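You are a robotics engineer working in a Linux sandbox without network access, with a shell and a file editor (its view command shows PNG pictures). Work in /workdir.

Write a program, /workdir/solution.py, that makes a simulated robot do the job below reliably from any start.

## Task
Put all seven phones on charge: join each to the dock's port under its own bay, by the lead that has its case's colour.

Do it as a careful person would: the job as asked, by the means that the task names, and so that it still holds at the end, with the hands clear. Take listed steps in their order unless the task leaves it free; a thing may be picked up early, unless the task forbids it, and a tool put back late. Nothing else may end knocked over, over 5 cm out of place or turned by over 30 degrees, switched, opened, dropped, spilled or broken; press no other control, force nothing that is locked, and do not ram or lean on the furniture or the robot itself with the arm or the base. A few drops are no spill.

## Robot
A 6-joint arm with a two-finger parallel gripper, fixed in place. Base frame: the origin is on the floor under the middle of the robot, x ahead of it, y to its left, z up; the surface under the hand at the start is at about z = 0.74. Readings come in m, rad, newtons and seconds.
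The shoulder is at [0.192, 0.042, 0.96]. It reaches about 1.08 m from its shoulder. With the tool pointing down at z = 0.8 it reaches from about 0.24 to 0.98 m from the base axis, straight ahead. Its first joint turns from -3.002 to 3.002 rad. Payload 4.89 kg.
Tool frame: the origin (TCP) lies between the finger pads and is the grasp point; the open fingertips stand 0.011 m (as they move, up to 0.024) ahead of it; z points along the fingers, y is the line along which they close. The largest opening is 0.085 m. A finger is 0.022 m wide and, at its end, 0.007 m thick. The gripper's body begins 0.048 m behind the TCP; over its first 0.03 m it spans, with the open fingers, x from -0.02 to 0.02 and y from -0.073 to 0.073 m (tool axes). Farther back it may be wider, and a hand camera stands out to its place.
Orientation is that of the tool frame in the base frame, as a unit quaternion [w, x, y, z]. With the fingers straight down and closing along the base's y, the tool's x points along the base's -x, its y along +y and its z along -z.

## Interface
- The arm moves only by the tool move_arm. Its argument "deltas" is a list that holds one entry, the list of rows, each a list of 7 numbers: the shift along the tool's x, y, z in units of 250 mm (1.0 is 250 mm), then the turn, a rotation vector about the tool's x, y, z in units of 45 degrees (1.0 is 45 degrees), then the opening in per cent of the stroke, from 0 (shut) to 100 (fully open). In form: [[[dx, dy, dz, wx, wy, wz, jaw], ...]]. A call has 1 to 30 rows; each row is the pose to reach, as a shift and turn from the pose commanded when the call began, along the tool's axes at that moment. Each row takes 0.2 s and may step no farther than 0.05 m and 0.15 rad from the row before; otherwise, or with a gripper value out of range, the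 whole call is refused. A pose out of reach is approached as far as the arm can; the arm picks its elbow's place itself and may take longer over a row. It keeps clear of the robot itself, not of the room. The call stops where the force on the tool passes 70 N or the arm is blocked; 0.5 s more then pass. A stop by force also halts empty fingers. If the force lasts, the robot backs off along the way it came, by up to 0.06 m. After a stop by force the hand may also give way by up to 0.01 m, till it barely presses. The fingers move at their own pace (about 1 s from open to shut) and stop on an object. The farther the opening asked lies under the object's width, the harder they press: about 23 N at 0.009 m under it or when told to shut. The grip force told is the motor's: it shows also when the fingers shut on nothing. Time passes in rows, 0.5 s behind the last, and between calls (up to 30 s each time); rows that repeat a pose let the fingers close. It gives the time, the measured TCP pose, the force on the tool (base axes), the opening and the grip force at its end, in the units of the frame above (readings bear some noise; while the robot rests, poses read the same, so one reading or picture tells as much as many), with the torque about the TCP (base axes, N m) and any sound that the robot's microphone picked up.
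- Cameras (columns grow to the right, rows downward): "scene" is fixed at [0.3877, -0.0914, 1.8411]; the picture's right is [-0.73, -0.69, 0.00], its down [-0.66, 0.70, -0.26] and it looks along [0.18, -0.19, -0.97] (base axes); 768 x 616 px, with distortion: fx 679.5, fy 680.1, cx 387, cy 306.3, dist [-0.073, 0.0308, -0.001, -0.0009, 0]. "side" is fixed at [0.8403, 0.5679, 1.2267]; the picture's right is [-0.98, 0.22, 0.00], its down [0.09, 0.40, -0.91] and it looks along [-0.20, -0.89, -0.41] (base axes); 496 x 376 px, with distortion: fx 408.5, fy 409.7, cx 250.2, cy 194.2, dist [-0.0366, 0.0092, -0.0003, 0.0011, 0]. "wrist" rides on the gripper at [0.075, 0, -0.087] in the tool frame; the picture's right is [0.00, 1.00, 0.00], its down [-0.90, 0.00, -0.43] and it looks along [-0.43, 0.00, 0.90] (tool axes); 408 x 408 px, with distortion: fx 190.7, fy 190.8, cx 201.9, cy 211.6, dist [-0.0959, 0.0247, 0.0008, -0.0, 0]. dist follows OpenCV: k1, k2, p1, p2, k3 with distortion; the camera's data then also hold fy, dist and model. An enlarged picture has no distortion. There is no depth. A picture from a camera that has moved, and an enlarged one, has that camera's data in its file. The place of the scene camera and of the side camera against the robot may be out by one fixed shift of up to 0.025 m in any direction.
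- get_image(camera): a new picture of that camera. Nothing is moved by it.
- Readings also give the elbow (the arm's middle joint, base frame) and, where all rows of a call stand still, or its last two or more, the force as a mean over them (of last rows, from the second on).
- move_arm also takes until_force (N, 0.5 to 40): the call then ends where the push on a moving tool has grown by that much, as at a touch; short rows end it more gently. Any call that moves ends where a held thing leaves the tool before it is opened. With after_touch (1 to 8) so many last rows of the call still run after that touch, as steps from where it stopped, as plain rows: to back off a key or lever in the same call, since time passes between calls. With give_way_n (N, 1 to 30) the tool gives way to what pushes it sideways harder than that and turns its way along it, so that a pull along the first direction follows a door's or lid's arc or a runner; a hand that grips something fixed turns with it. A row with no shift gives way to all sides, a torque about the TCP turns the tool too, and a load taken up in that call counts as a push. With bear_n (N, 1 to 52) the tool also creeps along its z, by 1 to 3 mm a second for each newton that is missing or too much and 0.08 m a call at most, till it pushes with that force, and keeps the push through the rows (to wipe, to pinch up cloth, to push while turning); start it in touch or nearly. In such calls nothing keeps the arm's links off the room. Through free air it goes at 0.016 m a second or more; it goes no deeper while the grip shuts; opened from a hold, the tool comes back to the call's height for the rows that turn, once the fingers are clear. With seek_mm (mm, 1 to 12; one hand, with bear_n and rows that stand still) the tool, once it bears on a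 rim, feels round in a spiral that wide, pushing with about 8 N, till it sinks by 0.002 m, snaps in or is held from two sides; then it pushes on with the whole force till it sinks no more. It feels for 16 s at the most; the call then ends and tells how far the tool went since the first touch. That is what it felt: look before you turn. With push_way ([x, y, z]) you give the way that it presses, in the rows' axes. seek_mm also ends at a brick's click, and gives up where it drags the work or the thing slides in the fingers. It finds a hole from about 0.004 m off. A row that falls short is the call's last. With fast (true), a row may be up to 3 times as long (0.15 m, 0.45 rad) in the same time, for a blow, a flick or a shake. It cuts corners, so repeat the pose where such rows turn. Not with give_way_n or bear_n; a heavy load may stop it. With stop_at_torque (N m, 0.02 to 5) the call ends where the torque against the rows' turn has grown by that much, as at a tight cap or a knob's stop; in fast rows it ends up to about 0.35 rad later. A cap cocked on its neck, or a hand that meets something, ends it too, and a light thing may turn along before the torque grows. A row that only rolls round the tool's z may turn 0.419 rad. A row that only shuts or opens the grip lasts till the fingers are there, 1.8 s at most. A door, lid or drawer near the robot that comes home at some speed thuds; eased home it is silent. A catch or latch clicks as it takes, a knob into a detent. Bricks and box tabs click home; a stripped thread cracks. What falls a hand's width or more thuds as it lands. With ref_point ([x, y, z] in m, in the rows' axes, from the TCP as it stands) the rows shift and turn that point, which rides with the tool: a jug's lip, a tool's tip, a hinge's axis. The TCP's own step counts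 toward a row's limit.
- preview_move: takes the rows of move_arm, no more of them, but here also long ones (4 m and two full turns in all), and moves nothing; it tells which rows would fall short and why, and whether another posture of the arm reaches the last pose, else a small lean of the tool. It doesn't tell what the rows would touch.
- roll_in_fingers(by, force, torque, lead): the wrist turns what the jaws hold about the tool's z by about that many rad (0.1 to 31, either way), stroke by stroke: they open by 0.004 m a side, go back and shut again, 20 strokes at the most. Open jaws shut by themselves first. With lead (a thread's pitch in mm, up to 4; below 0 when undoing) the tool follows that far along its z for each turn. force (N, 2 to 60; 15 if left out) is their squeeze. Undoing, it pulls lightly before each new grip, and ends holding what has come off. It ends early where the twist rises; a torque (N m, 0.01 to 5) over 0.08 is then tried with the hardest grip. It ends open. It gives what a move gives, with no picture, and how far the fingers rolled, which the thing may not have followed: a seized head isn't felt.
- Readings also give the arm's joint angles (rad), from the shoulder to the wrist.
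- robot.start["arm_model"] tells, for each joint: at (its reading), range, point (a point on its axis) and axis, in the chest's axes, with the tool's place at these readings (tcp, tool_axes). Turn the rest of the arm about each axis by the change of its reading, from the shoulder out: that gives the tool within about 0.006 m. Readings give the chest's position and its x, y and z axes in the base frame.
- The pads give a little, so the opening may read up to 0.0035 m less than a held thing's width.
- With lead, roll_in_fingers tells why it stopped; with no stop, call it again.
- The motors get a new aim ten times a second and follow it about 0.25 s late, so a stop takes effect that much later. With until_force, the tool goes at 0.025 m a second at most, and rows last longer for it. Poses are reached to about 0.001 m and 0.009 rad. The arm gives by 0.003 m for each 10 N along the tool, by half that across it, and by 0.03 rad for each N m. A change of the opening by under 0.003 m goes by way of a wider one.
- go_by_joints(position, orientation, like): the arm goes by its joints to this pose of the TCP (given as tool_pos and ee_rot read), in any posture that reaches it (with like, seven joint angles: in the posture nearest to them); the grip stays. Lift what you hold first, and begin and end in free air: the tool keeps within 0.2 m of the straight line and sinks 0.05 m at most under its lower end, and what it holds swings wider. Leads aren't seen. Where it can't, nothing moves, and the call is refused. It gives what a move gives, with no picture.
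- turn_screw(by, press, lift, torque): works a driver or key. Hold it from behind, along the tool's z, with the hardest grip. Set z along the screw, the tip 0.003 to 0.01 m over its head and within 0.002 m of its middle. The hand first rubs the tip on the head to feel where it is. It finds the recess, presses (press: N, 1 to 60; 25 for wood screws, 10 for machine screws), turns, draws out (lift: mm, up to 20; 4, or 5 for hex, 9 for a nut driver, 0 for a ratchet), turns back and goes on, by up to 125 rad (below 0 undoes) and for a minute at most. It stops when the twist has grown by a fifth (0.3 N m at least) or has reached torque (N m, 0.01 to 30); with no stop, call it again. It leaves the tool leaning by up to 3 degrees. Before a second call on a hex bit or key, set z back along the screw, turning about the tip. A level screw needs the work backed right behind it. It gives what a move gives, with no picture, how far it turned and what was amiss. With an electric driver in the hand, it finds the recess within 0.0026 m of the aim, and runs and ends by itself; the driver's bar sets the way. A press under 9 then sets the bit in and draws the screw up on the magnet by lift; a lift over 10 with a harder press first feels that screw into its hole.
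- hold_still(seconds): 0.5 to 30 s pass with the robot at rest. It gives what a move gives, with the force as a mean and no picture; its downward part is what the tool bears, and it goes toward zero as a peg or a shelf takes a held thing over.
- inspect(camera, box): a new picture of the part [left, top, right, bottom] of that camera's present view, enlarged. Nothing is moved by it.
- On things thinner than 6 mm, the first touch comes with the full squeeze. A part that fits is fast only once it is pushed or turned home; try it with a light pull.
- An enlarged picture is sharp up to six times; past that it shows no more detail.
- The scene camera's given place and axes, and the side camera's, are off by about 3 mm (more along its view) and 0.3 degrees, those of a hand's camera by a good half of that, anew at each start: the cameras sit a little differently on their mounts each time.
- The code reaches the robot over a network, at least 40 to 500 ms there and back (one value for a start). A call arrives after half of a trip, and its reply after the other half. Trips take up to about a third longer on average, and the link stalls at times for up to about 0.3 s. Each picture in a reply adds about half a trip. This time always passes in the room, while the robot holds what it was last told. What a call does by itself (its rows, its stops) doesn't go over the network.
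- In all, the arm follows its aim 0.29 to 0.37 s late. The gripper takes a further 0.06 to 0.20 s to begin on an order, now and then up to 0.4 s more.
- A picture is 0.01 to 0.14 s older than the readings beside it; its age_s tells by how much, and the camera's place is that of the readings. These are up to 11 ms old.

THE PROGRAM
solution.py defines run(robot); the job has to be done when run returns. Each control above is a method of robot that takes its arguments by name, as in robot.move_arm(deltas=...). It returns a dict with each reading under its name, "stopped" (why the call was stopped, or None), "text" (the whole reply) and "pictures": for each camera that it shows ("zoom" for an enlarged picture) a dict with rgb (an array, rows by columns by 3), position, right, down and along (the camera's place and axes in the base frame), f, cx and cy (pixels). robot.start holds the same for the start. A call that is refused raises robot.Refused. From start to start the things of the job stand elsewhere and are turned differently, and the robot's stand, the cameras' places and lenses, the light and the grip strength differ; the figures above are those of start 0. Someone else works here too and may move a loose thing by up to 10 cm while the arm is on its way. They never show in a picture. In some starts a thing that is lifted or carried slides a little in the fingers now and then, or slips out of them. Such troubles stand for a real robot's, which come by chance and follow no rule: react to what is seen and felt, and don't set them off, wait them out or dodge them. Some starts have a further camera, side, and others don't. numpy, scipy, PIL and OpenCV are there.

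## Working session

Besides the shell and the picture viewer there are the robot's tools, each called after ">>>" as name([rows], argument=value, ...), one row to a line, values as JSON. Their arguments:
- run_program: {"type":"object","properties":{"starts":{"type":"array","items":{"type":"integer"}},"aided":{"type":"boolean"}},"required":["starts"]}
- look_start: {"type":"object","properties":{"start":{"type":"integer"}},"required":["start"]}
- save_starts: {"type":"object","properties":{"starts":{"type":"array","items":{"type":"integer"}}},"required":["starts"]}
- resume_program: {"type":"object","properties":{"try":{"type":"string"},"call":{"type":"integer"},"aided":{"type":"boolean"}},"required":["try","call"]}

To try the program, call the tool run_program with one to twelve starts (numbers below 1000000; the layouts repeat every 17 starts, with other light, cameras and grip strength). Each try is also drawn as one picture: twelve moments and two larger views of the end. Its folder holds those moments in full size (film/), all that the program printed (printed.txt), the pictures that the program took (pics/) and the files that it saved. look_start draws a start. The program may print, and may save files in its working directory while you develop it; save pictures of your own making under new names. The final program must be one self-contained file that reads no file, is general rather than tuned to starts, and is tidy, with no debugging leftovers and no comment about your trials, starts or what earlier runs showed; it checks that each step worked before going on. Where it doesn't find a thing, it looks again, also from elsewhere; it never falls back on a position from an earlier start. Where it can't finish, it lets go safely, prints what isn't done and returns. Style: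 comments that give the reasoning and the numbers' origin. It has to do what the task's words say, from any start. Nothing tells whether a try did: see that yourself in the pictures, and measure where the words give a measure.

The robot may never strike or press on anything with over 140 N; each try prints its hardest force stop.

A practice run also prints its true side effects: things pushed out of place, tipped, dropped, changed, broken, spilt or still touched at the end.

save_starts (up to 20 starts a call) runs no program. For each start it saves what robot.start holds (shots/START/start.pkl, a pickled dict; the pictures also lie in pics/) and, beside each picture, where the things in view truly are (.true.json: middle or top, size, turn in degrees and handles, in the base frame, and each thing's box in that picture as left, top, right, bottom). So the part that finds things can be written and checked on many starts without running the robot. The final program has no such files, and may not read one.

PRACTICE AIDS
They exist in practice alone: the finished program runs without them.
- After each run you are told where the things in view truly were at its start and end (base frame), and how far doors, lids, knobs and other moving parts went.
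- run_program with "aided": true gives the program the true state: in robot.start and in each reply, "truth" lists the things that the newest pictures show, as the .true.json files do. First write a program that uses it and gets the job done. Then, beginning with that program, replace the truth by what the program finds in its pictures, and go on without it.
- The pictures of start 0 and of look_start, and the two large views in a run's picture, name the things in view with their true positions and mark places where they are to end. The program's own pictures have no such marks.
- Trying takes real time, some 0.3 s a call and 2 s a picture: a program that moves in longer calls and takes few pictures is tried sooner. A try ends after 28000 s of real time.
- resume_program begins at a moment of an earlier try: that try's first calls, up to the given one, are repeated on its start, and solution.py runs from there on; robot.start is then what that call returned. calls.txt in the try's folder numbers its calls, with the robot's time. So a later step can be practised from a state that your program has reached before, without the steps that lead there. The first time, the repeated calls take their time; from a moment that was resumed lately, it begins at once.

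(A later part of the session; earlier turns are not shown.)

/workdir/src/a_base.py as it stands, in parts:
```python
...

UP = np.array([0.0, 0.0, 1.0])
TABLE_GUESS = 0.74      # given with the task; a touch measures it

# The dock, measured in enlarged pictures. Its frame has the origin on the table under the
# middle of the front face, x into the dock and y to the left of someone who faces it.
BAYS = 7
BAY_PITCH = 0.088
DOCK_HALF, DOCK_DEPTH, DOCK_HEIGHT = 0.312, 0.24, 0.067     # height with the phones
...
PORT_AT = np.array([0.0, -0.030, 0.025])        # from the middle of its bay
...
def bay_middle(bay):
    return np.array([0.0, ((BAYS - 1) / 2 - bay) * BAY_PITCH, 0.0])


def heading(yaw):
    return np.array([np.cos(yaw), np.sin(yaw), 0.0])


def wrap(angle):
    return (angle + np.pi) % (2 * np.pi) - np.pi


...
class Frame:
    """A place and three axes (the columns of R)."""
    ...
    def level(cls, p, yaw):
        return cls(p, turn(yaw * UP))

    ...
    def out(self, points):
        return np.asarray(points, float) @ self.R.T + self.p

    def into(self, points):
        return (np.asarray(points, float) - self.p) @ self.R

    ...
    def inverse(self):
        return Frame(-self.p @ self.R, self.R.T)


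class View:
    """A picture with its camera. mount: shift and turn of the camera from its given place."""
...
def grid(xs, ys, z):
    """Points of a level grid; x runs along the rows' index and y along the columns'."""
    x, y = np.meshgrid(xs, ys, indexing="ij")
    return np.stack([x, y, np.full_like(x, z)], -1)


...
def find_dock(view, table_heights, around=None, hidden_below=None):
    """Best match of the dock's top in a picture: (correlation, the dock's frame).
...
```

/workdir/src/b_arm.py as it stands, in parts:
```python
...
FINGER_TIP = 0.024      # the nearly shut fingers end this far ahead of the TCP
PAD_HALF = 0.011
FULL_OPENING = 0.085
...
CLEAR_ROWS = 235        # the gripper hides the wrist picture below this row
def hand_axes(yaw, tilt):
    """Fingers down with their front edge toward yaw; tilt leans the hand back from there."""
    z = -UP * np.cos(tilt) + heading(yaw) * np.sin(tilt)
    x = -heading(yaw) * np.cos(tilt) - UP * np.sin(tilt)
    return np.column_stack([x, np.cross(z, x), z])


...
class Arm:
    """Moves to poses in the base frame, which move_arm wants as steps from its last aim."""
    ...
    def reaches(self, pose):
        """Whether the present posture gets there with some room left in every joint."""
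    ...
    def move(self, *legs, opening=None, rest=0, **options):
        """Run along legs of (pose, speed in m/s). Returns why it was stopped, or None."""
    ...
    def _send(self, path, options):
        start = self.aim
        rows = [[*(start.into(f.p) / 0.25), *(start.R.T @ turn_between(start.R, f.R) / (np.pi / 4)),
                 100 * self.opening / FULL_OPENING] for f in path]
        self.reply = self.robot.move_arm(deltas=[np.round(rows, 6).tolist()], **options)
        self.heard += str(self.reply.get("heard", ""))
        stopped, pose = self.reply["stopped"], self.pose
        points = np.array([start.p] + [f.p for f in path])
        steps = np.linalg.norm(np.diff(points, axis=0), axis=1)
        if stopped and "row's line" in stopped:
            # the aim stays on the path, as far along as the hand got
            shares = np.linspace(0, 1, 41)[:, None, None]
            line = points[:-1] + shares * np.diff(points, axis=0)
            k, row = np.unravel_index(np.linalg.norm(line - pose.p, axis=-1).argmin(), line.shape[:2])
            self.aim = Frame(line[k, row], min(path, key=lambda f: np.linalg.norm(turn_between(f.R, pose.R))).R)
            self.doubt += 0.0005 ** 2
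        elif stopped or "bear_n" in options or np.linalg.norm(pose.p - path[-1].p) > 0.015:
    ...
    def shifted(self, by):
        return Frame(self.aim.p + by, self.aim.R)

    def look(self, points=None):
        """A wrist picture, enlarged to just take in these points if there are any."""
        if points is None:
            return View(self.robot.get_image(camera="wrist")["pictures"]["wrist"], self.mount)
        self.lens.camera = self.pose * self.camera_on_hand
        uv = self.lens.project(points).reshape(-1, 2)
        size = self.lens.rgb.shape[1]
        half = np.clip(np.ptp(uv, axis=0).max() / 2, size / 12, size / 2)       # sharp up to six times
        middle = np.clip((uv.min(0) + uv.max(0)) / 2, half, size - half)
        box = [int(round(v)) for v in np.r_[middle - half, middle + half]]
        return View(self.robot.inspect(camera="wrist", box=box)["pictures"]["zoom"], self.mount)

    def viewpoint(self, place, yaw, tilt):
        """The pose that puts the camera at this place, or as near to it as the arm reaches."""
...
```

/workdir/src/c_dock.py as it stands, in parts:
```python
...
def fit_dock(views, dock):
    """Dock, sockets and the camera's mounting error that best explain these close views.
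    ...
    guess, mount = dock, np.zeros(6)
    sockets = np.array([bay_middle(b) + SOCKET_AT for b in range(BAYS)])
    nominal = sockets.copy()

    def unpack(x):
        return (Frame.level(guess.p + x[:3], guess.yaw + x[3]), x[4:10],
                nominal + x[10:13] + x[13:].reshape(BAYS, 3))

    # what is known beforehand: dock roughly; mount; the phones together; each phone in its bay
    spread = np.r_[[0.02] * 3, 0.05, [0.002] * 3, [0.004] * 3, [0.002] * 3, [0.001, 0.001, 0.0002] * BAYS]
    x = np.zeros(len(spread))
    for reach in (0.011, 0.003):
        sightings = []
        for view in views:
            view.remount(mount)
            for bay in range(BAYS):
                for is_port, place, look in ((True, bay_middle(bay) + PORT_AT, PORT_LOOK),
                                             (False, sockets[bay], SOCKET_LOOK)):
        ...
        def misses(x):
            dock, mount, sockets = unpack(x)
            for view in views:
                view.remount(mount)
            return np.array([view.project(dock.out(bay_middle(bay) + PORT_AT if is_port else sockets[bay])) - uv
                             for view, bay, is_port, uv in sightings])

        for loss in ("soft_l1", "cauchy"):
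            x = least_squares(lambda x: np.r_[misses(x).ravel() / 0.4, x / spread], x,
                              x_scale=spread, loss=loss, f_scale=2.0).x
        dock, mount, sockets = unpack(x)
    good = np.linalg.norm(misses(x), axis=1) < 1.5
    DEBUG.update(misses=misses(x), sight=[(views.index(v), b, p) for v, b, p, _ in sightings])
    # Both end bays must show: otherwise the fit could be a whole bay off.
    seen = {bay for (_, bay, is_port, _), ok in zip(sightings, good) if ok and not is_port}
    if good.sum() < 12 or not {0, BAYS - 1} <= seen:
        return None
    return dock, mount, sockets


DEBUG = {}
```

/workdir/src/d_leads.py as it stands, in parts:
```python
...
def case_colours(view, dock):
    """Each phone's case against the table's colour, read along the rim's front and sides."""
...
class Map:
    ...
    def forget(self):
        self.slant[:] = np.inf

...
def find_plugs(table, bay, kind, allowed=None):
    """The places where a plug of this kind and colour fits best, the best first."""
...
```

View /workdir/v/s.png

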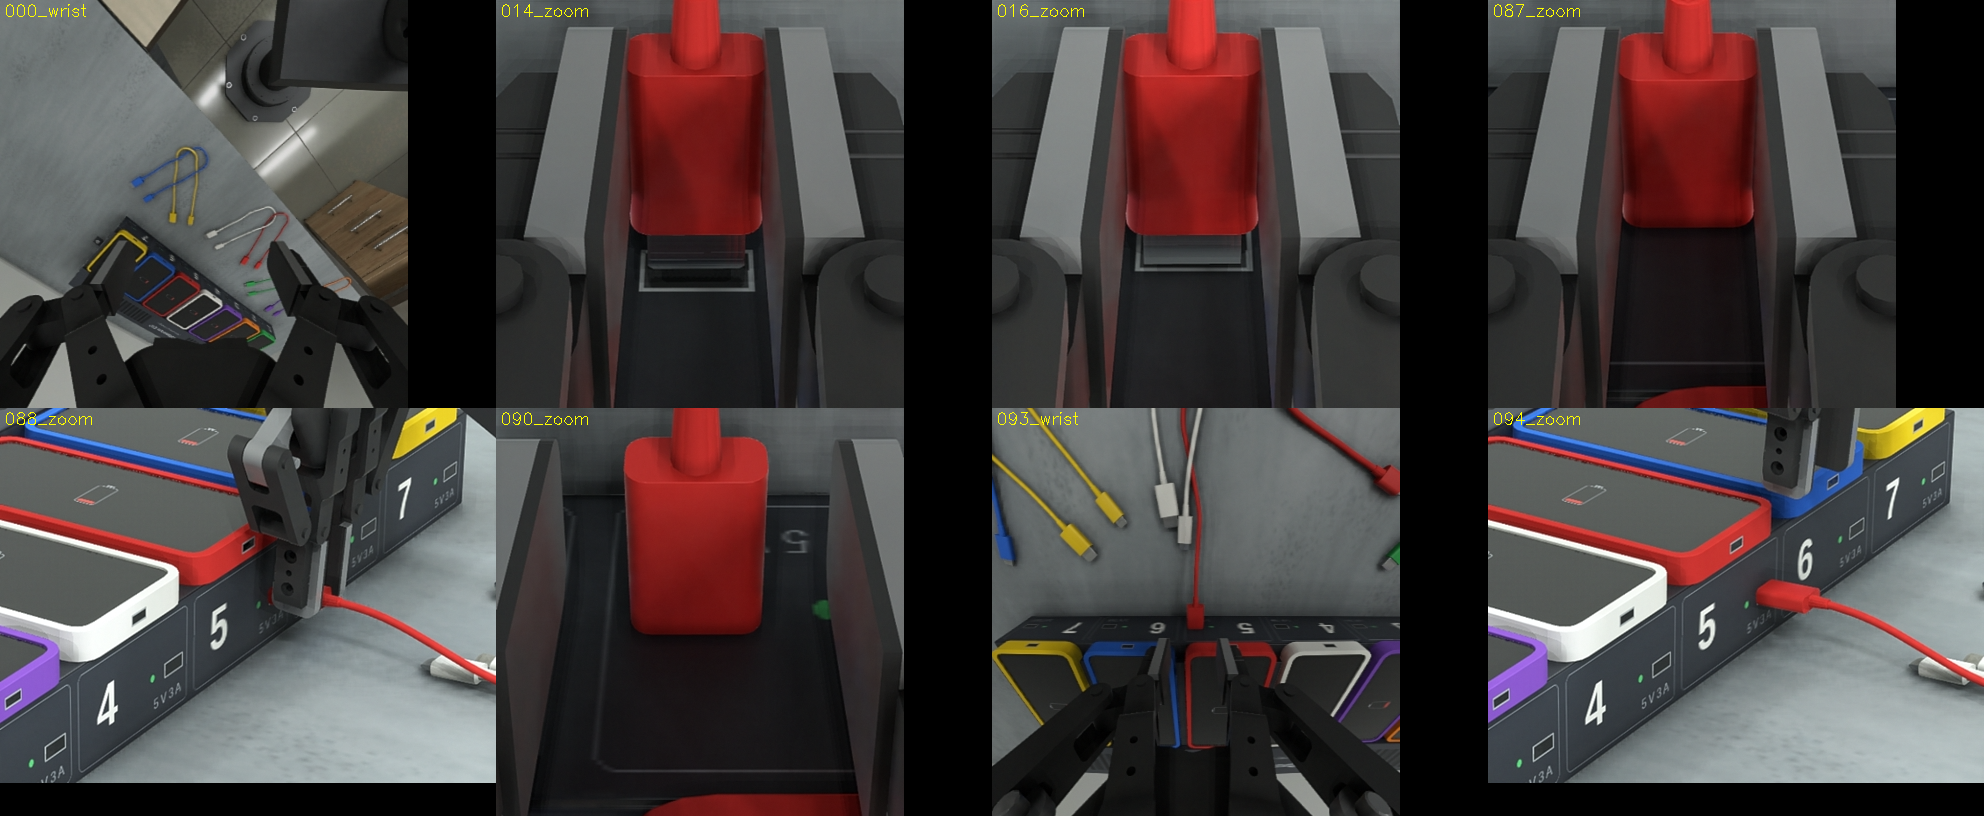

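```bash
cd /workdir; python3 - <<'E'
import re
s=open('src/c_dock.py').read()
s=s.replace("""    DEBUG.update(misses=misses(x), sight=[(views.index(v), b, p) for v, b, p, _ in sightings])
""","""    note('fit', len(good), good.sum(), np.sqrt((misses(x)[good] ** 2).mean()).round(2), mount * 1000, (sockets - nominal).mean(0) * 1000)  #DBG
""").replace("\n\nDEBUG = {}\n","")
s=s.replace("""    # what is known beforehand: dock roughly; mount; the phones together; each phone in its bay
    spread = np.r_[[0.02] * 3, 0.05,""","""    # known beforehand: the dock's place roughly and its height by touch; its turn; the mount;
    # the phones together; each phone in its bay
    spread = np.r_[0.02, 0.02, 0.0001, 0.05,""")
open('src/c_dock.py','w').write(s)
s=open('src/a_base.py').read()
s=s.replace('''UP = np.array([0.0, 0.0, 1.0])
''','''UP = np.array([0.0, 0.0, 1.0])
np.set_printoptions(precision=2, suppress=True, linewidth=200)  #DBG
STATE = {'calls': 0}  #DBG
def note(*a):  #DBG
    with open('log.txt', 'a') as f: print('[%d]' % STATE['calls'], *a, file=f)  #DBG
''')
open('src/a_base.py','w').write(s)
s=open('src/b_arm.py').read()
s=s.replace('''        self.heard += str(self.reply.get("heard", ""))
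''','''        self.heard += str(self.reply.get("heard", ""))
        STATE['calls'] += 1  #DBG
        if self.reply["stopped"] or self.heard: note('    >', self.reply["stopped"], '|', self.heard, '|', self.force)  #DBG
''')
s=s.replace('''        if points is None:
            return View(self.robot.get_image''','''        STATE['calls'] += 1  #DBG
        if points is None:
            return View(self.robot.get_image''')
open('src/b_arm.py','w').write(s)
E
cat > src/e_job.py <<'E'


# ---------------------------------------------------------------- the job

TRAVEL = 0.135          # TCP above the table: fingertips 4 cm over the phones and seated leads
FAST, CARRY = 0.22, 0.10
GRIP_TILT = np.radians(5)
MAP_LOW, MAP_HIGH = (-0.34, -0.52), (0.10, 0.52)


class Job:
    def __init__(self, robot):
        self.arm = Arm(robot)
        self.dock = self.sockets = self.cases = None
        self.map = Map(MAP_LOW, MAP_HIGH, 0.001)
        self.seated = set()

    # ---- getting about

    def travel(self, pose, opening=None, then=()):
        """Go to a pose by way of the travelling height."""
        arm, floor = self.arm, self.dock.p[2] + TRAVEL
        legs = []
        if arm.aim.p[2] < floor - 0.002:
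            legs.append((Frame([*arm.aim.p[:2], floor], arm.aim.R), FAST))
        if pose.p[2] < floor:
            legs.append((Frame([*pose.p[:2], floor], pose.R), FAST))
        return arm.move(*legs, (pose, FAST), *then, opening=opening)

    def go_look(self, place, yaw, tilt, points, opening=None):
        pose = self.arm.viewpoint(place, yaw, tilt)
        if pose is None:
            return None
        self.travel(pose, opening)
        return self.arm.look(points)

    # ---- the dock

    def locate_dock(self):
        arm = self.arm
        score, self.dock = find_dock(View(arm.robot.start["pictures"]["scene"]), [TABLE_GUESS])
        for around in (False, True):
            view = self.go_look(self.dock.out([-0.10, 0, 0.38]), self.dock.yaw, 0, None)
            score, self.dock = find_dock(view, [TABLE_GUESS], self.dock if around else None, CLEAR_ROWS + 10)
            note('dock', score, self.dock.p * 1000, np.degrees(self.dock.yaw))  #DBG
        self.cases = case_colours(view, self.dock)

    def touch_table(self):
        arm, table = self.arm, self.map
        room = ndimage.distance_transform_edt(table.label == TABLE) * table.step
        x, y = table.points[..., 0], table.points[..., 1]
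        room[(x < -0.2) | (x > -0.06) | (abs(y) > DOCK_HALF)] = 0
        best = (np.minimum(room, 0.035) - 0.01 * abs(y)).argmax()
        spot = self.dock.out(table.points.reshape(-1, 3)[best] * [1, 1, 0])
        R = hand_axes(self.dock.yaw, GRIP_TILT)
        self.travel(Frame(spot + (tip_height(GRIP_TILT) + 0.02) * UP, R), opening=WIDE.width)
        arm.move((arm.shifted(-0.04 * UP), 0.008), until_force=3)
        self.dock.p[2] = arm.pose.p[2] - tip_height(GRIP_TILT)
        note('table', self.dock.p[2] * 1000, room.ravel()[best], arm.force, arm.gap)  #DBG

    def measure_dock(self):
        views = []
        for y, yaw, tilt in [(-0.235, 0.5, 0.55), (-0.15, -0.5, 0.35), (-0.015, 0.0, 0.8),
                             (0.12, 0.55, 0.35), (0.205, -0.5, 0.55)]:
            yaw += self.dock.yaw
            sight = hand_axes(yaw, tilt + 0.42)[:, 2]
            views.append(self.go_look(self.dock.out([0, y, 0.04]) - 0.22 * sight, yaw, tilt,
                                      self.dock.out([[0, y + a, b] for a in (-0.085, 0.085) for b in (0.01, 0.07)]),
                                      FULL_OPENING))
        self.dock, self.arm.mount, self.sockets = fit_dock([v for v in views if v], self.dock)
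        note('dock', self.dock.p * 1000, np.degrees(self.dock.yaw))  #DBG

    def opening_of(self, bay, kind):
        return bay_middle(bay) + PORT_AT if kind is WIDE else self.sockets[bay]

    # ---- the leads

    def survey(self):
        self.map.forget()
        tiles = [-0.28, 0.0, 0.28]
        for y in sorted(tiles, reverse=bool(self.dock.into(self.arm.aim.p)[1] > 0)):
            view = self.go_look(self.dock.out([-0.12, 0.9 * y, 0.38]), self.dock.yaw, -0.12,
                                self.dock.out(grid([-0.30, 0.03], [y - 0.17, y + 0.17], 0)))
            if view:
                self.map.add(view, self.dock, self.cases)

    def loose_plugs(self):
        plugs = []
        points = self.map.points
        for bay in range(BAYS):
            kinds = [kind for kind in (WIDE, SMALL) if (bay, kind) not in self.seated]
            allowed = np.ones(points.shape[:2], bool)
            for kind in {WIDE, SMALL} - set(kinds):
                off = points - self.opening_of(bay, kind)
                allowed &= (off[..., 0] < -0.035) | (abs(off[..., 1]) > 0.025)
            found = [find_plugs(self.map, bay, kind, allowed) for kind in kinds]
            if len(kinds) == 2:
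                pairs = [(a, b) for a in found[0] for b in found[1] if np.linalg.norm(a.frame.p - b.frame.p) > 0.011]
                plugs += max(pairs, key=lambda pair: pair[0].score + pair[1].score, default=())
            elif kinds:
                plugs += found[0][:1]
        return plugs

    def close_up(self, plug):
        place = self.dock.out(plug.frame.p)
        view = self.go_look(place + 0.2 * UP, self.dock.yaw + plug.frame.yaw, GRIP_TILT,
                            self.dock.out(plug.frame.out(grid([-0.06, 0.06], [-0.06, 0.06], 0))))
        if view is None:
            return None, None
        near = Map(plug.frame.p[:2] - 0.06, plug.frame.p[:2] + 0.06, 0.0004)
        near.add(view, self.dock, self.cases)
        allowed = np.linalg.norm((near.points - plug.frame.p)[..., :2], axis=-1) < 0.012
        found = [p for kind in (WIDE, SMALL) for p in find_plugs(near, plug.bay, kind, allowed)[:1]]
        note('  close', [(p.kind.name, round(p.score, 2), (plug.frame.into(p.frame.p) * 1000).round(1), round(np.degrees(wrap(p.frame.yaw - plug.frame.yaw)), 1)) for p in found])  #DBG
        return max(found, key=lambda p: p.score, default=None), near

    def look_in_hand(self):
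        return self.arm.look(self.arm.pose.out(grid([-0.036, 0.022], [-0.02, 0.02], 0.02)))

    def grasp(self, plug):
        arm, kind = self.arm, plug.kind
        lying = self.dock * plug.frame
        for tilt in GRIP_TILT + np.radians([0, 5, 10, 15]):
            R = hand_axes(lying.yaw, tilt)
            tips = lying.out([kind.length / 2 - 0.0055 - PAD_HALF, 0, -kind.height / 2])
            pose = Frame(tips - FINGER_TIP * np.sin(tilt) * heading(lying.yaw) + tip_height(tilt) * UP, R)
            if arm.reaches(pose):
                break
        self.travel(Frame(pose.p + 0.03 * UP, R), opening=kind.width + 0.009,
                    then=[(Frame(pose.p + 0.012 * UP, R), 0.03)])
        stopped = arm.move((Frame(pose.p + 0.0006 * UP, R), 0.008), until_force=4)
        note('  down', stopped, lying.R.T @ (arm.pose.p - pose.p) * 1000, np.degrees(tilt))  #DBG
        arm.move(opening=0, rest=4)
        held = arm.pose.inverse() * lying
        note('  grip', arm.gap, arm.reply['grasp_force'], held.p * 1000, lying.R.T @ (arm.pose.p - pose.p) * 1000, arm.force)  #DBG
        if abs(arm.gap - kind.width) > 0.0015:
            return None
        self.look_in_hand()
        return Frame(held.p * [1, 0, 1], hand_axes(0, tilt).T)

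    def insert(self, bay, kind, held):
        arm, dock = self.arm, self.dock
        mouth = self.opening_of(bay, kind)

        def at(depth, up=0.0):
            return dock * Frame.level(mouth + [depth - kind.tip, 0, up], 0) * held.inverse()

        def depth():
            return (dock.into((arm.pose * held).out([kind.tip, 0, 0])) - mouth)

        high = dock.p[2] + 0.12
        above = at(-0.035)
        if arm.move((arm.shifted(0.012 * UP), 0.03), (Frame([*arm.aim.p[:2], high], arm.aim.R), CARRY),
                    (Frame([*above.p[:2], high], above.R), CARRY), (at(-0.02, 0.005), 0.06), (at(-0.008), 0.01)):
            return False
        self.look_in_hand()
        note('  before', depth() * 1000, dock.R.T @ arm.force, arm.gap)  #DBG
        arm.move((at(kind.metal + 0.005), 0.005), until_force=14)
        note('  pushed', depth() * 1000, dock.R.T @ arm.force, arm.heard)  #DBG
        if "snap" not in arm.heard:
            self.look_in_hand()
            arm.move(rest=3, bear_n=16, seek_mm=4, push_way=(arm.aim.R.T @ dock.R[:, 0]).tolist())
            note('  sought', depth() * 1000, dock.R.T @ arm.force, arm.heard, [x for x in arm.reply['text'].split('\n') if 'seek' in x or 'felt' in x])  #DBG
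        done = "snap" in arm.heard
        self.look_in_hand()
        return done

    def release(self, kind):
        arm = self.arm
        arm.move(opening=kind.width + 0.009, rest=3)
        arm.move((arm.shifted(0.02 * UP - 0.003 * self.dock.R[:, 0]), 0.04))

    def choose(self, plugs):
        def cost(plug):
            if plug.kind is SMALL:
                return -10 if (plug.bay, WIDE) in self.seated else 10
            y = bay_middle(plug.bay)[1] - 0.015
            return sum(abs(p.frame.p[1] - y) < 0.045 for p in plugs if p.bay != plug.bay) + self.tries.get((plug.bay, plug.kind), 0)
        return min(plugs, key=lambda p: cost(p) + 8 * self.tries.get((p.bay, p.kind), 0), default=None)

    def run(self):
        self.locate_dock()
        self.survey()
        self.touch_table()
        self.measure_dock()
        self.tries = {}
        for attempt in range(18):
            if len(self.seated) == 2 * BAYS:
                break
            self.survey()
            plugs = self.loose_plugs()
            keep(self.map, plugs)  #DBG
            plug = self.choose(plugs)
            if plug is None:
                break
            note('PLUG', plug.bay, plug.kind.name, plug.frame.p * 1000, round(np.degrees(plug.frame.yaw)), round(plug.score, 2))  #DBG
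            key = plug.bay, plug.kind
            self.tries[key] = self.tries.get(key, 0) + 1
            plug, near = self.close_up(plug)
            if plug is None or (plug.bay, plug.kind) != key:
                continue
            held = self.grasp(plug)
            if held is not None and self.insert(plug.bay, plug.kind, held):
                self.seated.add(key)
            self.release(plug.kind)
        self.survey()
        self.go_look(self.dock.out([-0.10, 0, 0.38]), self.dock.yaw, 0, None)
        print("seated", len(self.seated), "in", attempt)


def tip_height(tilt):
    """Height of the TCP when the fingertips touch the table."""
    return FINGER_TIP * np.cos(tilt) + PAD_HALF * np.sin(tilt)


def run(robot):
    Job(robot).run()
E
cat > src/y_debug.py <<'E'
PAL=np.array([[0,170,0],[255,140,0],[150,60,220],[255,255,255],[230,0,0],[40,90,255],[240,220,0],[30,30,30],[110,110,110]],np.uint8)  #DBG
def keep(m,plugs=(),lines=(),k=1,name='map'):  #DBG
    im=cv2.resize(PAL[m.label],None,fx=k,fy=k,interpolation=cv2.INTER_NEAREST)  #DBG
    def px(P): return np.round((((np.asarray(P)[...,:2]-m.low)/m.step+.5)*k-.5)[...,::-1]*16).astype(np.int32)  #DBG
    for p in plugs:  #DBG
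        L,W=p.kind.length/2,p.kind.width/2  #DBG
        cv2.polylines(im,[px(p.frame.out([[-L,-W,0],[L,-W,0],[p.kind.tip,0,0],[L,W,0],[-L,W,0]]))],True,(0,255,255) if p.kind is WIDE else (255,0,255),1,cv2.LINE_AA,4)  #DBG
    for l in lines: cv2.polylines(im,[px(l)],False,(0,0,0),1,cv2.LINE_AA,4)  #DBG
    cv2.imwrite('%s_%03d.png'%(name,STATE['calls']),im[::-1,::-1,::-1])  #DBG
E
mv src/z_collect.py dev/
cat > build.sh <<'E'
#!/bin/bash
cd /workdir
if [ "$1" = final ]; then cat src/*.py | grep -v '#DBG' > solution.py; else cat src/*.py > solution.py; fi
python3 -m py_compile solution.py && wc -l solution.py
E
chmod +x build.sh; ./build.sh; cat runs/007_start0/calls.txt | tail -12 | cut -c1-200; python3 - <<'E'
import pickle
o=pickle.load(open('/workdir/runs/007_start0/d2.pkl','rb')); print([k for k in o])
E
```

```text
856 solution.py
63 114.7 s move_arm
64 116.3 s move_arm
65 117.8 s move_arm
66 119.4 s move_arm
67 119.7 s inspect
68 120.2 s inspect
69 123.5 s move_arm
70 123.8 s inspect
71 125.4 s move_arm
72 125.7 s get_image
73 126.1 s inspect
74 128.0 s move_arm
['stopped', 'text', '5.87 times; it has an f, cx and cy of its own', 'pictures']
```

>>> run_program(starts=[0,1,2,4])

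```text
start 0: the program ran to its end; ended at 696 s after 311 calls; force stops 1, the hardest at 70 N; side effects: none; picture: runs/010_start0/film.png
truly, at the start (base frame, m): green charging lead middle [0.671, -0.1, 0.742]; green wide plug middle [0.675, -0.203, 0.744], turned -166.0 degrees; green small plug middle [0.717, -0.192, 0.743], turned -166.0 degrees; orange charging lead middle [0.709, 0.063, 0.743]; orange wide plug middle [0.736, -0.037, 0.744], turned -152.0 degrees; orange small plug middle [0.776, -0.017, 0.743], turned -152.0 degrees; purple charging lead middle [0.73, -0.04, 0.742]; purple wide plug middle [0.79, -0.125, 0.744], turned -132.0 degrees; purple small plug middle [0.82, -0.092, 0.743], turned -132.0 degrees; white charging lead middle [0.467, -0.225, 0.743]; white wide plug middle [0.498, -0.324, 0.744], turned -150.0 degrees; white small plug middle [0.536, -0.302, 0.743], turned -150.0 degrees; red charging lead middle [0.502, -0.169, 0.743]; red wide plug middle [0.587, -0.228, 0.744], turned -113.0 degrees; red small plug middle [0.604, -0.188, 0.743], turned -113.0 degrees; blue charging lead middle [0.331, -0.397, 0.744]
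truly, at the end (base frame, m): green charging lead middle [0.674, -0.099, 0.742]; green wide plug middle [0.675, -0.203, 0.744], turned -166.0 degrees; green small plug middle [0.732, -0.187, 0.743], turned -160.0 degrees; orange charging lead middle [0.719, -0.111, 0.762]; orange wide plug middle [0.765, -0.201, 0.763], turned -148.0 degrees; orange small plug middle [0.785, -0.181, 0.798], turned -138.0 degrees; purple charging lead middle [0.647, -0.183, 0.764]; purple wide plug middle [0.703, -0.267, 0.764], turned -135.0 degrees; purple small plug middle [0.723, -0.244, 0.799], turned -135.0 degrees; white charging lead middle [0.572, -0.301, 0.77]; white wide plug middle [0.64, -0.329, 0.764], turned -135.0 degrees; white small plug middle [0.661, -0.307, 0.799], turned -135.0 degrees; red charging lead middle [0.521, -0.311, 0.764]; red wide plug middle [0.578, -0.391, 0.764], turned -135.0 degrees; red small plug middle [0.598, -0.369, 0.799], turned -135.0 degrees; blue charging lead middle [0.455, -0.38, 0.77]
seated 12 in 17

start 1: the program ran to its end; ended at 673 s after 341 calls; force stops 0; side effects: none; picture: runs/010_start1/film.png
truly, at the start (base frame, m): green charging lead middle [0.498, -0.152, 0.742]; green wide plug middle [0.556, -0.237, 0.744], turned -133.0 degrees; green small plug middle [0.586, -0.205, 0.743], turned -133.0 degrees; orange charging lead middle [0.595, -0.017, 0.743]; orange wide plug middle [0.685, -0.068, 0.744], turned -107.0 degrees; orange small plug middle [0.699, -0.025, 0.743], turned -107.0 degrees; purple charging lead middle [0.593, -0.06, 0.743]; purple wide plug middle [0.615, -0.16, 0.744], turned -154.0 degrees; purple small plug middle [0.655, -0.142, 0.743], turned -154.0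 degrees; white charging lead middle [0.338, -0.298, 0.742]; white wide plug middle [0.41, -0.373, 0.744], turned -124.0 degrees; white small plug middle [0.434, -0.336, 0.743], turned -124.0 degrees; red charging lead middle [0.434, -0.259, 0.742]; red wide plug middle [0.505, -0.334, 0.744], turned -124.0 degrees; red small plug middle [0.529, -0.298, 0.743], turned -124.0 degrees; blue charging lead middle [0.207, -0.428, 0.742]
truly, at the end (base frame, m): green charging lead middle [0.656, -0.11, 0.765]; green wide plug middle [0.721, -0.178, 0.764], turned -135.0 degrees; green small plug middle [0.741, -0.155, 0.799], turned -135.0 degrees; orange charging lead middle [0.659, -0.144, 0.766]; orange wide plug middle [0.659, -0.24, 0.764], turned -136.0 degrees; orange small plug middle [0.679, -0.218, 0.799], turned -135.0 degrees; purple charging lead middle [0.665, -0.121, 0.767]; purple wide plug middle [0.667, -0.206, 0.75], turned -111.0 degrees; purple small plug middle [0.646, -0.21, 0.75], turned -69.0 degrees; white charging lead middle [0.494, -0.282, 0.752]; white wide plug middle [0.534, -0.363, 0.764], turned -137.0 degrees; white small plug middle [0.55, -0.34, 0.792], turned -133.0 degrees; red charging lead middle [0.415, -0.344, 0.764]; red wide plug middle [0.472, -0.427, 0.764], turned -135.0 degrees; red small plug middle [0.492, -0.405, 0.799], turned -135.0 degrees; blue charging lead middle [0.367, -0.4, 0.767]
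seated 14 in 17

start 2: the program ran to its end; ended at 637 s after 312 calls; force stops 0; side effects: none; picture: runs/010_start2/film.png
truly, at the start (base frame, m): green charging lead middle [0.611, -0.112, 0.742]; green wide plug middle [0.632, -0.213, 0.744], turned -156.0 degrees; green small plug middle [0.672, -0.195, 0.743], turned -156.0 degrees; orange charging lead middle [0.77, -0.077, 0.742]; orange wide plug middle [0.865, -0.117, 0.744], turned -101.0 degrees; orange small plug middle [0.873, -0.074, 0.743], turned -101.0 degrees; purple charging lead middle [0.679, -0.166, 0.742]; purple wide plug middle [0.71, -0.261, 0.744], turned -105.0 degrees; purple small plug middle [0.721, -0.218, 0.743], turned -105.0 degrees; white charging lead middle [0.473, -0.289, 0.742]; white wide plug middle [0.564, -0.338, 0.744], turned -106.0 degrees; white small plug middle [0.576, -0.295, 0.743], turned -106.0 degrees; red charging lead middle [0.604, -0.248, 0.742]; red wide plug middle [0.63, -0.348, 0.744], turned -153.0 degrees; red small plug middle [0.669, -0.328, 0.743], turned -153.0 degrees; blue charging lead middle [0.374, -0.623, 0.742]
truly, at the end (base frame, m): green charging lead middle [0.819, -0.089, 0.768]; green wide plug middle [0.862, -0.178, 0.764], turned -135.0 degrees; green small plug middle [0.882, -0.155, 0.799], turned -133.0 degrees; orange charging lead middle [0.744, -0.156, 0.764]; orange wide plug middle [0.8, -0.24, 0.764], turned -135.0 degrees; orange small plug middle [0.82, -0.218, 0.799], turned -135.0 degrees; purple charging lead middle [0.749, -0.207, 0.776]; purple wide plug middle [0.737, -0.302, 0.763], turned -134.0 degrees; purple small plug middle [0.758, -0.28, 0.799], turned -135.0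 degrees; white charging lead middle [0.624, -0.253, 0.76]; white wide plug middle [0.569, -0.346, 0.744], turned 172.0 degrees; white small plug middle [0.696, -0.342, 0.799], turned -137.0 degrees; red charging lead middle [0.559, -0.344, 0.759]; red wide plug middle [0.613, -0.427, 0.764], turned -135.0 degrees; red small plug middle [0.633, -0.404, 0.798], turned -135.0 degrees; blue charging lead middle [0.46, -0.475, 0.764]
seated 12 in 17

start 4: the program ran to its end; ended at 668 s after 302 calls; force stops 1, the hardest at 70 N; side effects: none; picture: runs/010_start4/film.png
truly, at the start (base frame, m): green charging lead middle [0.619, -0.219, 0.742]; green wide plug middle [0.675, -0.308, 0.744], turned -139.0 degrees; green small plug middle [0.704, -0.276, 0.743], turned -135.0 degrees; orange charging lead middle [0.731, -0.108, 0.742]; orange wide plug middle [0.821, -0.159, 0.744], turned -107.0 degrees; orange small plug middle [0.834, -0.116, 0.743], turned -107.0 degrees; purple charging lead middle [0.647, -0.204, 0.744]; purple wide plug middle [0.755, -0.242, 0.744], turned -103.0 degrees; purple small plug middle [0.739, -0.177, 0.743], turned -95.0 degrees; white charging lead middle [0.46, -0.338, 0.742]; white wide plug middle [0.533, -0.411, 0.744], turned -123.0 degrees; white small plug middle [0.557, -0.374, 0.743], turned -123.0 degrees; red charging lead middle [0.512, -0.231, 0.742]; red wide plug middle [0.591, -0.298, 0.744], turned -118.0 degrees; red small plug middle [0.611, -0.259, 0.743], turned -118.0 degrees; blue charging lead middle [0.338, -0.557, 0.742]
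truly, at the end (base frame, m): green charging lead middle [0.706, -0.235, 0.757]; green wide plug middle [0.827, -0.213, 0.763], turned -133.0 degrees; green small plug middle [0.744, -0.295, 0.748], turned 94.0 degrees; orange charging lead middle [0.732, -0.104, 0.742]; orange wide plug middle [0.822, -0.157, 0.744], turned -111.0 degrees; orange small plug middle [0.834, -0.116, 0.743], turned -107.0 degrees; purple charging lead middle [0.656, -0.239, 0.748]; purple wide plug middle [0.702, -0.336, 0.764], turned 44.0 degrees; purple small plug middle [0.749, -0.18, 0.743], turned 125.0 degrees; white charging lead middle [0.595, -0.313, 0.77]; white wide plug middle [0.641, -0.399, 0.764], turned -135.0 degrees; white small plug middle [0.661, -0.377, 0.799], turned -135.0 degrees; red charging lead middle [0.513, -0.229, 0.742]; red wide plug middle [0.593, -0.294, 0.744], turned -119.0 degrees; red small plug middle [0.611, -0.259, 0.743], turned -118.0 degrees; blue charging lead middle [0.407, -0.501, 0.757]
seated 7 in 17
```

```bash
cd /workdir; ls runs | tail -5; cut -c1-210 runs/010_start0/log.txt | head -150
```

```text
009_start9
010_start0
010_start1
010_start2
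010_start4
[2] dock 0.7213066816329956 [ 663.75 -311.65  740.  ] -45.0
[4] dock 0.7279655337333679 [ 665.16 -311.65  740.  ] -45.00000000000001
[12]     > stopped in row 15: the force on the tool changed by as much as was asked; the commanded pose now lies on the row's line, as far along as the tool got |  | [0.7 0.  0.7]
[12] table 740.2326140755738 0.035 [0.7 0.  0.7] 0.0157
[22] fit 20 20 0.09 [ 0.69  0.27  1.58  1.02 -0.56 -0.19] [ 0.01  0.01 -0.05]
[22] dock [ 667.15 -313.16  740.22] -45.028478081203
[28] PLUG 1 wide [-150.2   245.06    4.  ] -17 0.9
[30]   close [('wide', np.float64(0.92), array([-0.1,  0. ,  0. ]), np.float64(-0.0)), ('small', np.float64(0.74), array([ 1.2,  0.1, -0.5]), np.float64(0.3))]
[32]   down None [0.65 0.49 2.11] 5.0
[33]   grip 0.0162 22.3 [-3.15 -0.81 23.75] [1.1  0.71 2.51] [0.95 1.   2.89]
[36]   before [-7.01  0.42 -0.31] [ 0.07 -0.78 -1.2 ] 0.0162
[37]     > None | snap | [-7.5  6.7 -0.1]
[37]   pushed [ 8.39 -0.3  -1.13] [-10.04  -0.57  -0.1 ] snap
[46] PLUG 1 small [-124.18  282.02    3.5 ] 57 0.89
[48]   close [('wide', np.float64(0.75), array([-1.2,  1.2,  0.5]), np.float64(1.5)), ('small', np.float64(0.91), array([-0.2,  0.7,  0. ]), np.float64(0.2))]
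[50]   down None [ 0.49 -0.35  1.51] 5.0
[51]   grip 0.0125 23.2 [-5.01  0.39 23.43] [ 0.49 -0.35  1.51] [ 0.01  0.09 -0.15]
[54]   before [-8.5  -0.64  0.11] [ 0.   -0.85  0.3 ] 0.0125
[55]     > None | snap | [-8.1  4.9  1.2]
[55]   pushed [ 7.64 -0.15 -0.9 ] [-9.19 -2.27  1.2 ] snap
[64] PLUG 3 wide [-115.43 -126.7     4.  ] -16 0.79
[66]   close [('wide', np.float64(0.89), array([-0.4,  0.7,  0. ]), np.float64(0.3)), ('small', np.float64(0.77), array([ 0.8,  0.6, -0.5]), np.float64(0.2))]
[68]   down None [-0.22  0.34  0.81] 5.0
[69]   grip 0.0157 22.8 [-4.72 -0.28 22.06] [-0.22  0.34  0.71] [ 0.13 -0.03 -0.08]
[72]   before [-8.26 -0.17  0.3 ] [0.07 0.35 0.2 ] 0.0157
[73]     > None | snap | [-9.9  6.5  1.6]
[73]   pushed [ 8.87 -0.15 -1.12] [-11.6   -2.41   1.6 ] snap
[82] PLUG 3 small [-52.06 -59.37   3.5 ] -32 0.86
[84]   close [('wide', np.float64(0.69), array([-1.4, -0.1,  0.5]), np.float64(-0.1)), ('small', np.float64(0.88), array([-0.6,  0. ,  0. ]), np.float64(0.2))]
[86]   down None [-0.64 -0.54  0.51] 5.0
[87]   grip 0.0123 23.2 [-6.27  0.5  22.42] [-0.64 -0.54  0.41] [ 0.16 -0.04 -0.1 ]
[90]   before [-7.99  1.32  0.01] [0.21 0.21 0.4 ] 0.0123
[91]     > None | snap | [-10.    6.3   0.2]
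[91]   pushed [ 7.73 -0.05 -1.19] [-11.52  -2.62   0.2 ] snap
[100] PLUG 4 wide [-92.69   8.74   4.  ] 36 0.9
[102]   close [('wide', np.float64(0.92), array([-0.3,  1. ,  0. ]), np.float64(0.2)), ('small', np.float64(0.75), array([ 1. ,  1.1, -0.5]), np.float64(0.4))]
[104]   down None [ 0.78 -0.07  0.41] 5.0
[105]   grip 0.0163 23.7 [-4.13  0.63 21.62] [ 0.36 -0.64  0.31] [-0.03 -0.05 -0.22]
[108]   before [-7.93 -0.92 -0.4 ] [-0.78 -0.5  -0.1 ] 0.0163
[109]     > None | snap | [-8.1  7.8 -0.8]
[109]   pushed [ 8.87 -0.23 -0.7 ] [-11.24  -0.22  -0.8 ] snap
[118] PLUG 4 small [-127.61   42.54    3.5 ] 69 0.85
[120]   close [('wide', np.float64(0.73), array([-1.1,  0.9,  0.5]), np.float64(0.5)), ('small', np.float64(0.91), array([-0.2,  0.7,  0. ]), np.float64(-0.1))]
[122]   down None [-0.12  0.39  0.51] 5.0
[123]   grip 0.0125 22.7 [-5.71 -0.44 22.49] [-0.12  0.39  0.51] [ 0.06 -0.05 -0.02]
[126]   before [-7.54  0.26  0.23] [ 0.35 -0.07 -0.4 ] 0.0125
[127]     > None | snap | [-7.8  6.1 -2.6]
[127]   pushed [ 7.62 -0.13 -1.06] [-9.83 -1.21 -2.6 ] snap
[136] PLUG 2 wide [-49.08 220.26   4.  ] 2 0.9
[138]   close [('wide', np.float64(0.92), array([-0.7,  0.2,  0. ]), np.float64(0.8)), ('small', np.float64(0.75), array([ 0.6,  0.4, -0.5]), np.float64(1.3))]
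[140]   down None [-0.66  0.67  1.71] 5.0
[141]   grip 0.0162 22.6 [-5.05 -0.53 23.12] [-0.73  0.61  1.71] [-0.07 -0.09  0.09]
[144]   before [-7.72 -0.14 -0.57] [ 0.   -0.28  1.  ] 0.0162
[145]     > None | snap | [-6.3  6.6 -0.4]
[145]   pushed [ 9.    0.01 -1.06] [-9.12  0.21 -0.4 ] snap
[154] PLUG 2 small [-53.74 251.71   3.5 ] 47 0.87
[156]   close [('wide', np.float64(0.74), array([-1.3,  1.3,  0.5]), np.float64(1.3)), ('small', np.float64(0.91), array([-0.3,  0.9,  0. ]), np.float64(0.2))]
[158]   down None [0.09 1.45 1.01] 5.0
[159]   grip 0.0123 22.5 [-5.52 -1.34 22.95] [0.08 1.35 1.01] [-0.26  0.11 -0.27]
[162]   before [-7.35 -0.59 -0.54] [ 0.92 -0.07 -0.9 ] 0.0123
[163]     > None | snap | [-7.5  6.8 -0.2]
[163]   pushed [ 7.37 -0.08 -1.03] [-10.11  -0.5   -0.2 ] snap
[172] PLUG 0 wide [-75.53  85.75   4.  ] -30 0.89
[174]   close [('wide', np.float64(0.59), array([-0. , -0.4,  0. ]), np.float64(0.5)), ('small', np.float64(0.6), array([ 1.5, -1.7, -0.5]), np.float64(-1.7))]
[180] PLUG 6 wide [ -80.21 -228.1     4.  ] 37 0.9
[182]   close [('wide', np.float64(0.92), array([-0.4,  0.8,  0. ]), np.float64(-0.0)), ('small', np.float64(0.75), array([ 0.9,  1. , -0.5]), np.float64(0.4))]
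[184]   down None [ 0.59 -0.32  1.01] 5.0
[185]   grip 0.016 23.3 [-3.9   0.32 22.29] [ 0.59 -0.32  1.01] [0.   0.01 0.04]
[188]   before [-7.15  0.29 -1.07] [0.57 0.42 0.3 ] 0.016
[189]     > None | snap | [-5.7  6.5 -0.8]
[189]   pushed [ 9.55 -0.23 -1.19] [-8.63  0.56 -0.8 ] snap
[198] PLUG 6 small [ -80.2  -167.91    3.5 ] 43 0.89
[200]   close [('wide', np.float64(0.74), array([-1.4,  1. ,  0.5]), np.float64(0.7)), ('small', np.float64(0.91), array([-0.4,  0.7,  0. ]), np.float64(-0.2))]
[202]   down None [ 0.31 -0.43  1.21] 5.0
[203]   grip 0.0122 23.1 [-5.34  0.11 23.16] [ 0.19 -0.14  1.21] [ 0.27  0.06 -0.07]
[206]   before [-9.39 -0.36 -0.05] [-0.57 -0.57  0.8 ] 0.0122
[207]     > None | snap | [-9.9  6.9  0.3]
[207]   pushed [ 7.61  0.35 -1.22] [-11.88  -2.13   0.3 ] snap
[216] PLUG 5 wide [ -82.8  -372.77    4.  ] -42 0.89
[218]   close [('wide', np.float64(0.92), array([-0.7,  0.1,  0. ]), np.float64(0.4)), ('small', np.float64(0.74), array([ 0.6,  0.2, -0.5]), np.float64(0.6))]
[220]   down None [0.38 1.2  0.41] 5.0
[221]   grip 0.0161 22.8 [-4.2  -1.21 21.73] [0.28 1.21 0.41] [-0.19  0.21  0.15]
[224]   before [-9.11  0.15  0.36] [-0.28  0.99 -0.4 ] 0.0161
[225]     > None | snap | [-8.8  7.7  2.5]
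[225]   pushed [ 8.93 -0.16 -0.4 ] [-11.67  -0.78   2.5 ] snap
[234] PLUG 5 small [ -68.14 -312.24    3.5 ] -65 0.87
[236]   close [('wide', np.float64(0.74), array([-1.7, -0.5,  0.5]), np.float64(1.0)), ('small', np.float64(0.86), array([-1. , -0.6,  0. ]), np.float64(0.9))]
[238]     > stopped in row 8: the force on the tool changed by as much as was asked; the commanded pose now lies on the row's line, as far along as the tool got |  | [ 1.1 -0.1  2. ]
[238]   down stopped in row 8: the force on the tool changed by as much as was asked; the commanded pose now lies on the row's line, as far along as the tool got [0.82 0.72 3.11] 5.0
[239]   grip 0.013 23.5 [-5.29  0.14 24.35] [ 0.16 -0.14  2.41] [ 0.43 -0.2   1.36]
[242]   before [-7.63  0.44 -1.01] [-0.14 -0.   -0.6 ] 0.013
[243]     > stopped in row 18: the force on the tool changed by as much as was asked; the commanded pose now lies on the row's line, as far along as the tool got |  | [-0.7  0.3 -1.3]
[243]   pushed [ 2.67 -0.   -1.62] [-0.71 -0.28 -1.3 ] 
[245]     > stopped in row 3: it sank and bears again, or is held from two sides; the commanded pose is now the measured one | snap | [-5.88  5.47 -0.33]
[245]   sought [ 8.59  0.19 -2.35] [-8.03 -0.29 -0.33] snap []
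[254] PLUG 0 wide [-75.39  85.77   4.  ] -30 0.89
[256]   close [('wide', np.float64(0.58), array([-0.1, -0.6,  0. ]), np.float64(0.4)), ('small', np.float64(0.59), array([ 1.5, -2. , -0.5]), np.float64(-1.7))]
[262] PLUG 0 small [-51.94 122.23   3.5 ] -30 0.82
[264]   close [('wide', np.float64(0.75), array([-1.4,  0.3,  0.5]), np.float64(0.0)), ('small', np.float64(0.91), array([-0.4,  0.2,  0. ]), np.float64(-0.3))]
[266]     > stopped in row 8: the force on the tool changed by as much as was asked; the commanded pose now lies on the row's line, as far along as the tool got |  | [-0.4 -0.7  2.4]
[266]   down stopped in row 8: the force on the tool changed by as much as was asked; the commanded pose now lies on the row's line, as far along as the tool got [-0.73  0.58  2.91] 5.0
[267]     > stopped in row 2: the force on the tool passed its limit at 70 N (the readings are from after the stop); the commanded pose is now the measured one |  | [-0.12  0.14  5.78]
[267]   grip 0.0001 18.2 [-6.04 -0.62 27.9 ] [-0.8   0.71  5.91] [-0.12  0.14  5.78]
[275] PLUG 0 wide [-75.59  85.58   4.  ] -30 0.89
[277]   close [('wide', np.float64(0.58), array([ 0.1, -0.6,  0. ]), np.float64(0.4)), ('small', np.float64(0.59), array([ 1.7, -1.9, -0.5]), np.float64(-1.7))]
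[283] PLUG 0 small [-48.24 128.74   3.5 ] -30 0.84
[285]   close [('wide', np.float64(0.74), array([-1.6,  0.2,  0.5]), np.float64(1.1)), ('small', np.float64(0.91), array([-0.7, -0. ,  0. ]), np.float64(0.6))]
[287]     > stopped in row 8: the force on the tool changed by as much as was asked; the commanded pose now lies on the row's line, as far along as the tool got |  | [-0.4  0.1  3.6]
[287]   down stopped in row 8: the force on the tool changed by as much as was asked; the commanded pose now lies on the row's line, as far along as the tool got [-0.71  0.29  4.61] 5.0
[288]   grip 0.0 12.9 [-7.13 -0.18 27.96] [-1.81  0.08  5.91] [-1.26  0.37  5.61]
[296] PLUG 0 small [-45.9 132.5   3.5] -27 0.87
[298]   close [('wide', np.float64(0.74), array([-1.5,  0.3,  0.5]), np.float64(0.9)), ('small', np.float64(0.91), array([-0.6,  0.3,  0. ]), np.float64(0.7))]
[300]     > stopped in row 8: the force on the tool changed by as much as was asked; the commanded pose now lies on the row's line, as far along as the tool got |  | [-0.8 -0.1  3.6]
[300]   down stopped in row 8: the force on the tool changed by as much as was asked; the commanded pose now lies on the row's line, as far along as the tool got [-0.01  0.62  5.21] 5.0
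[301]   grip 0.0 12.8 [-5.75 -0.68 28.17] [-0.52  0.69  6.21] [-1.21  0.59  5.04]
```

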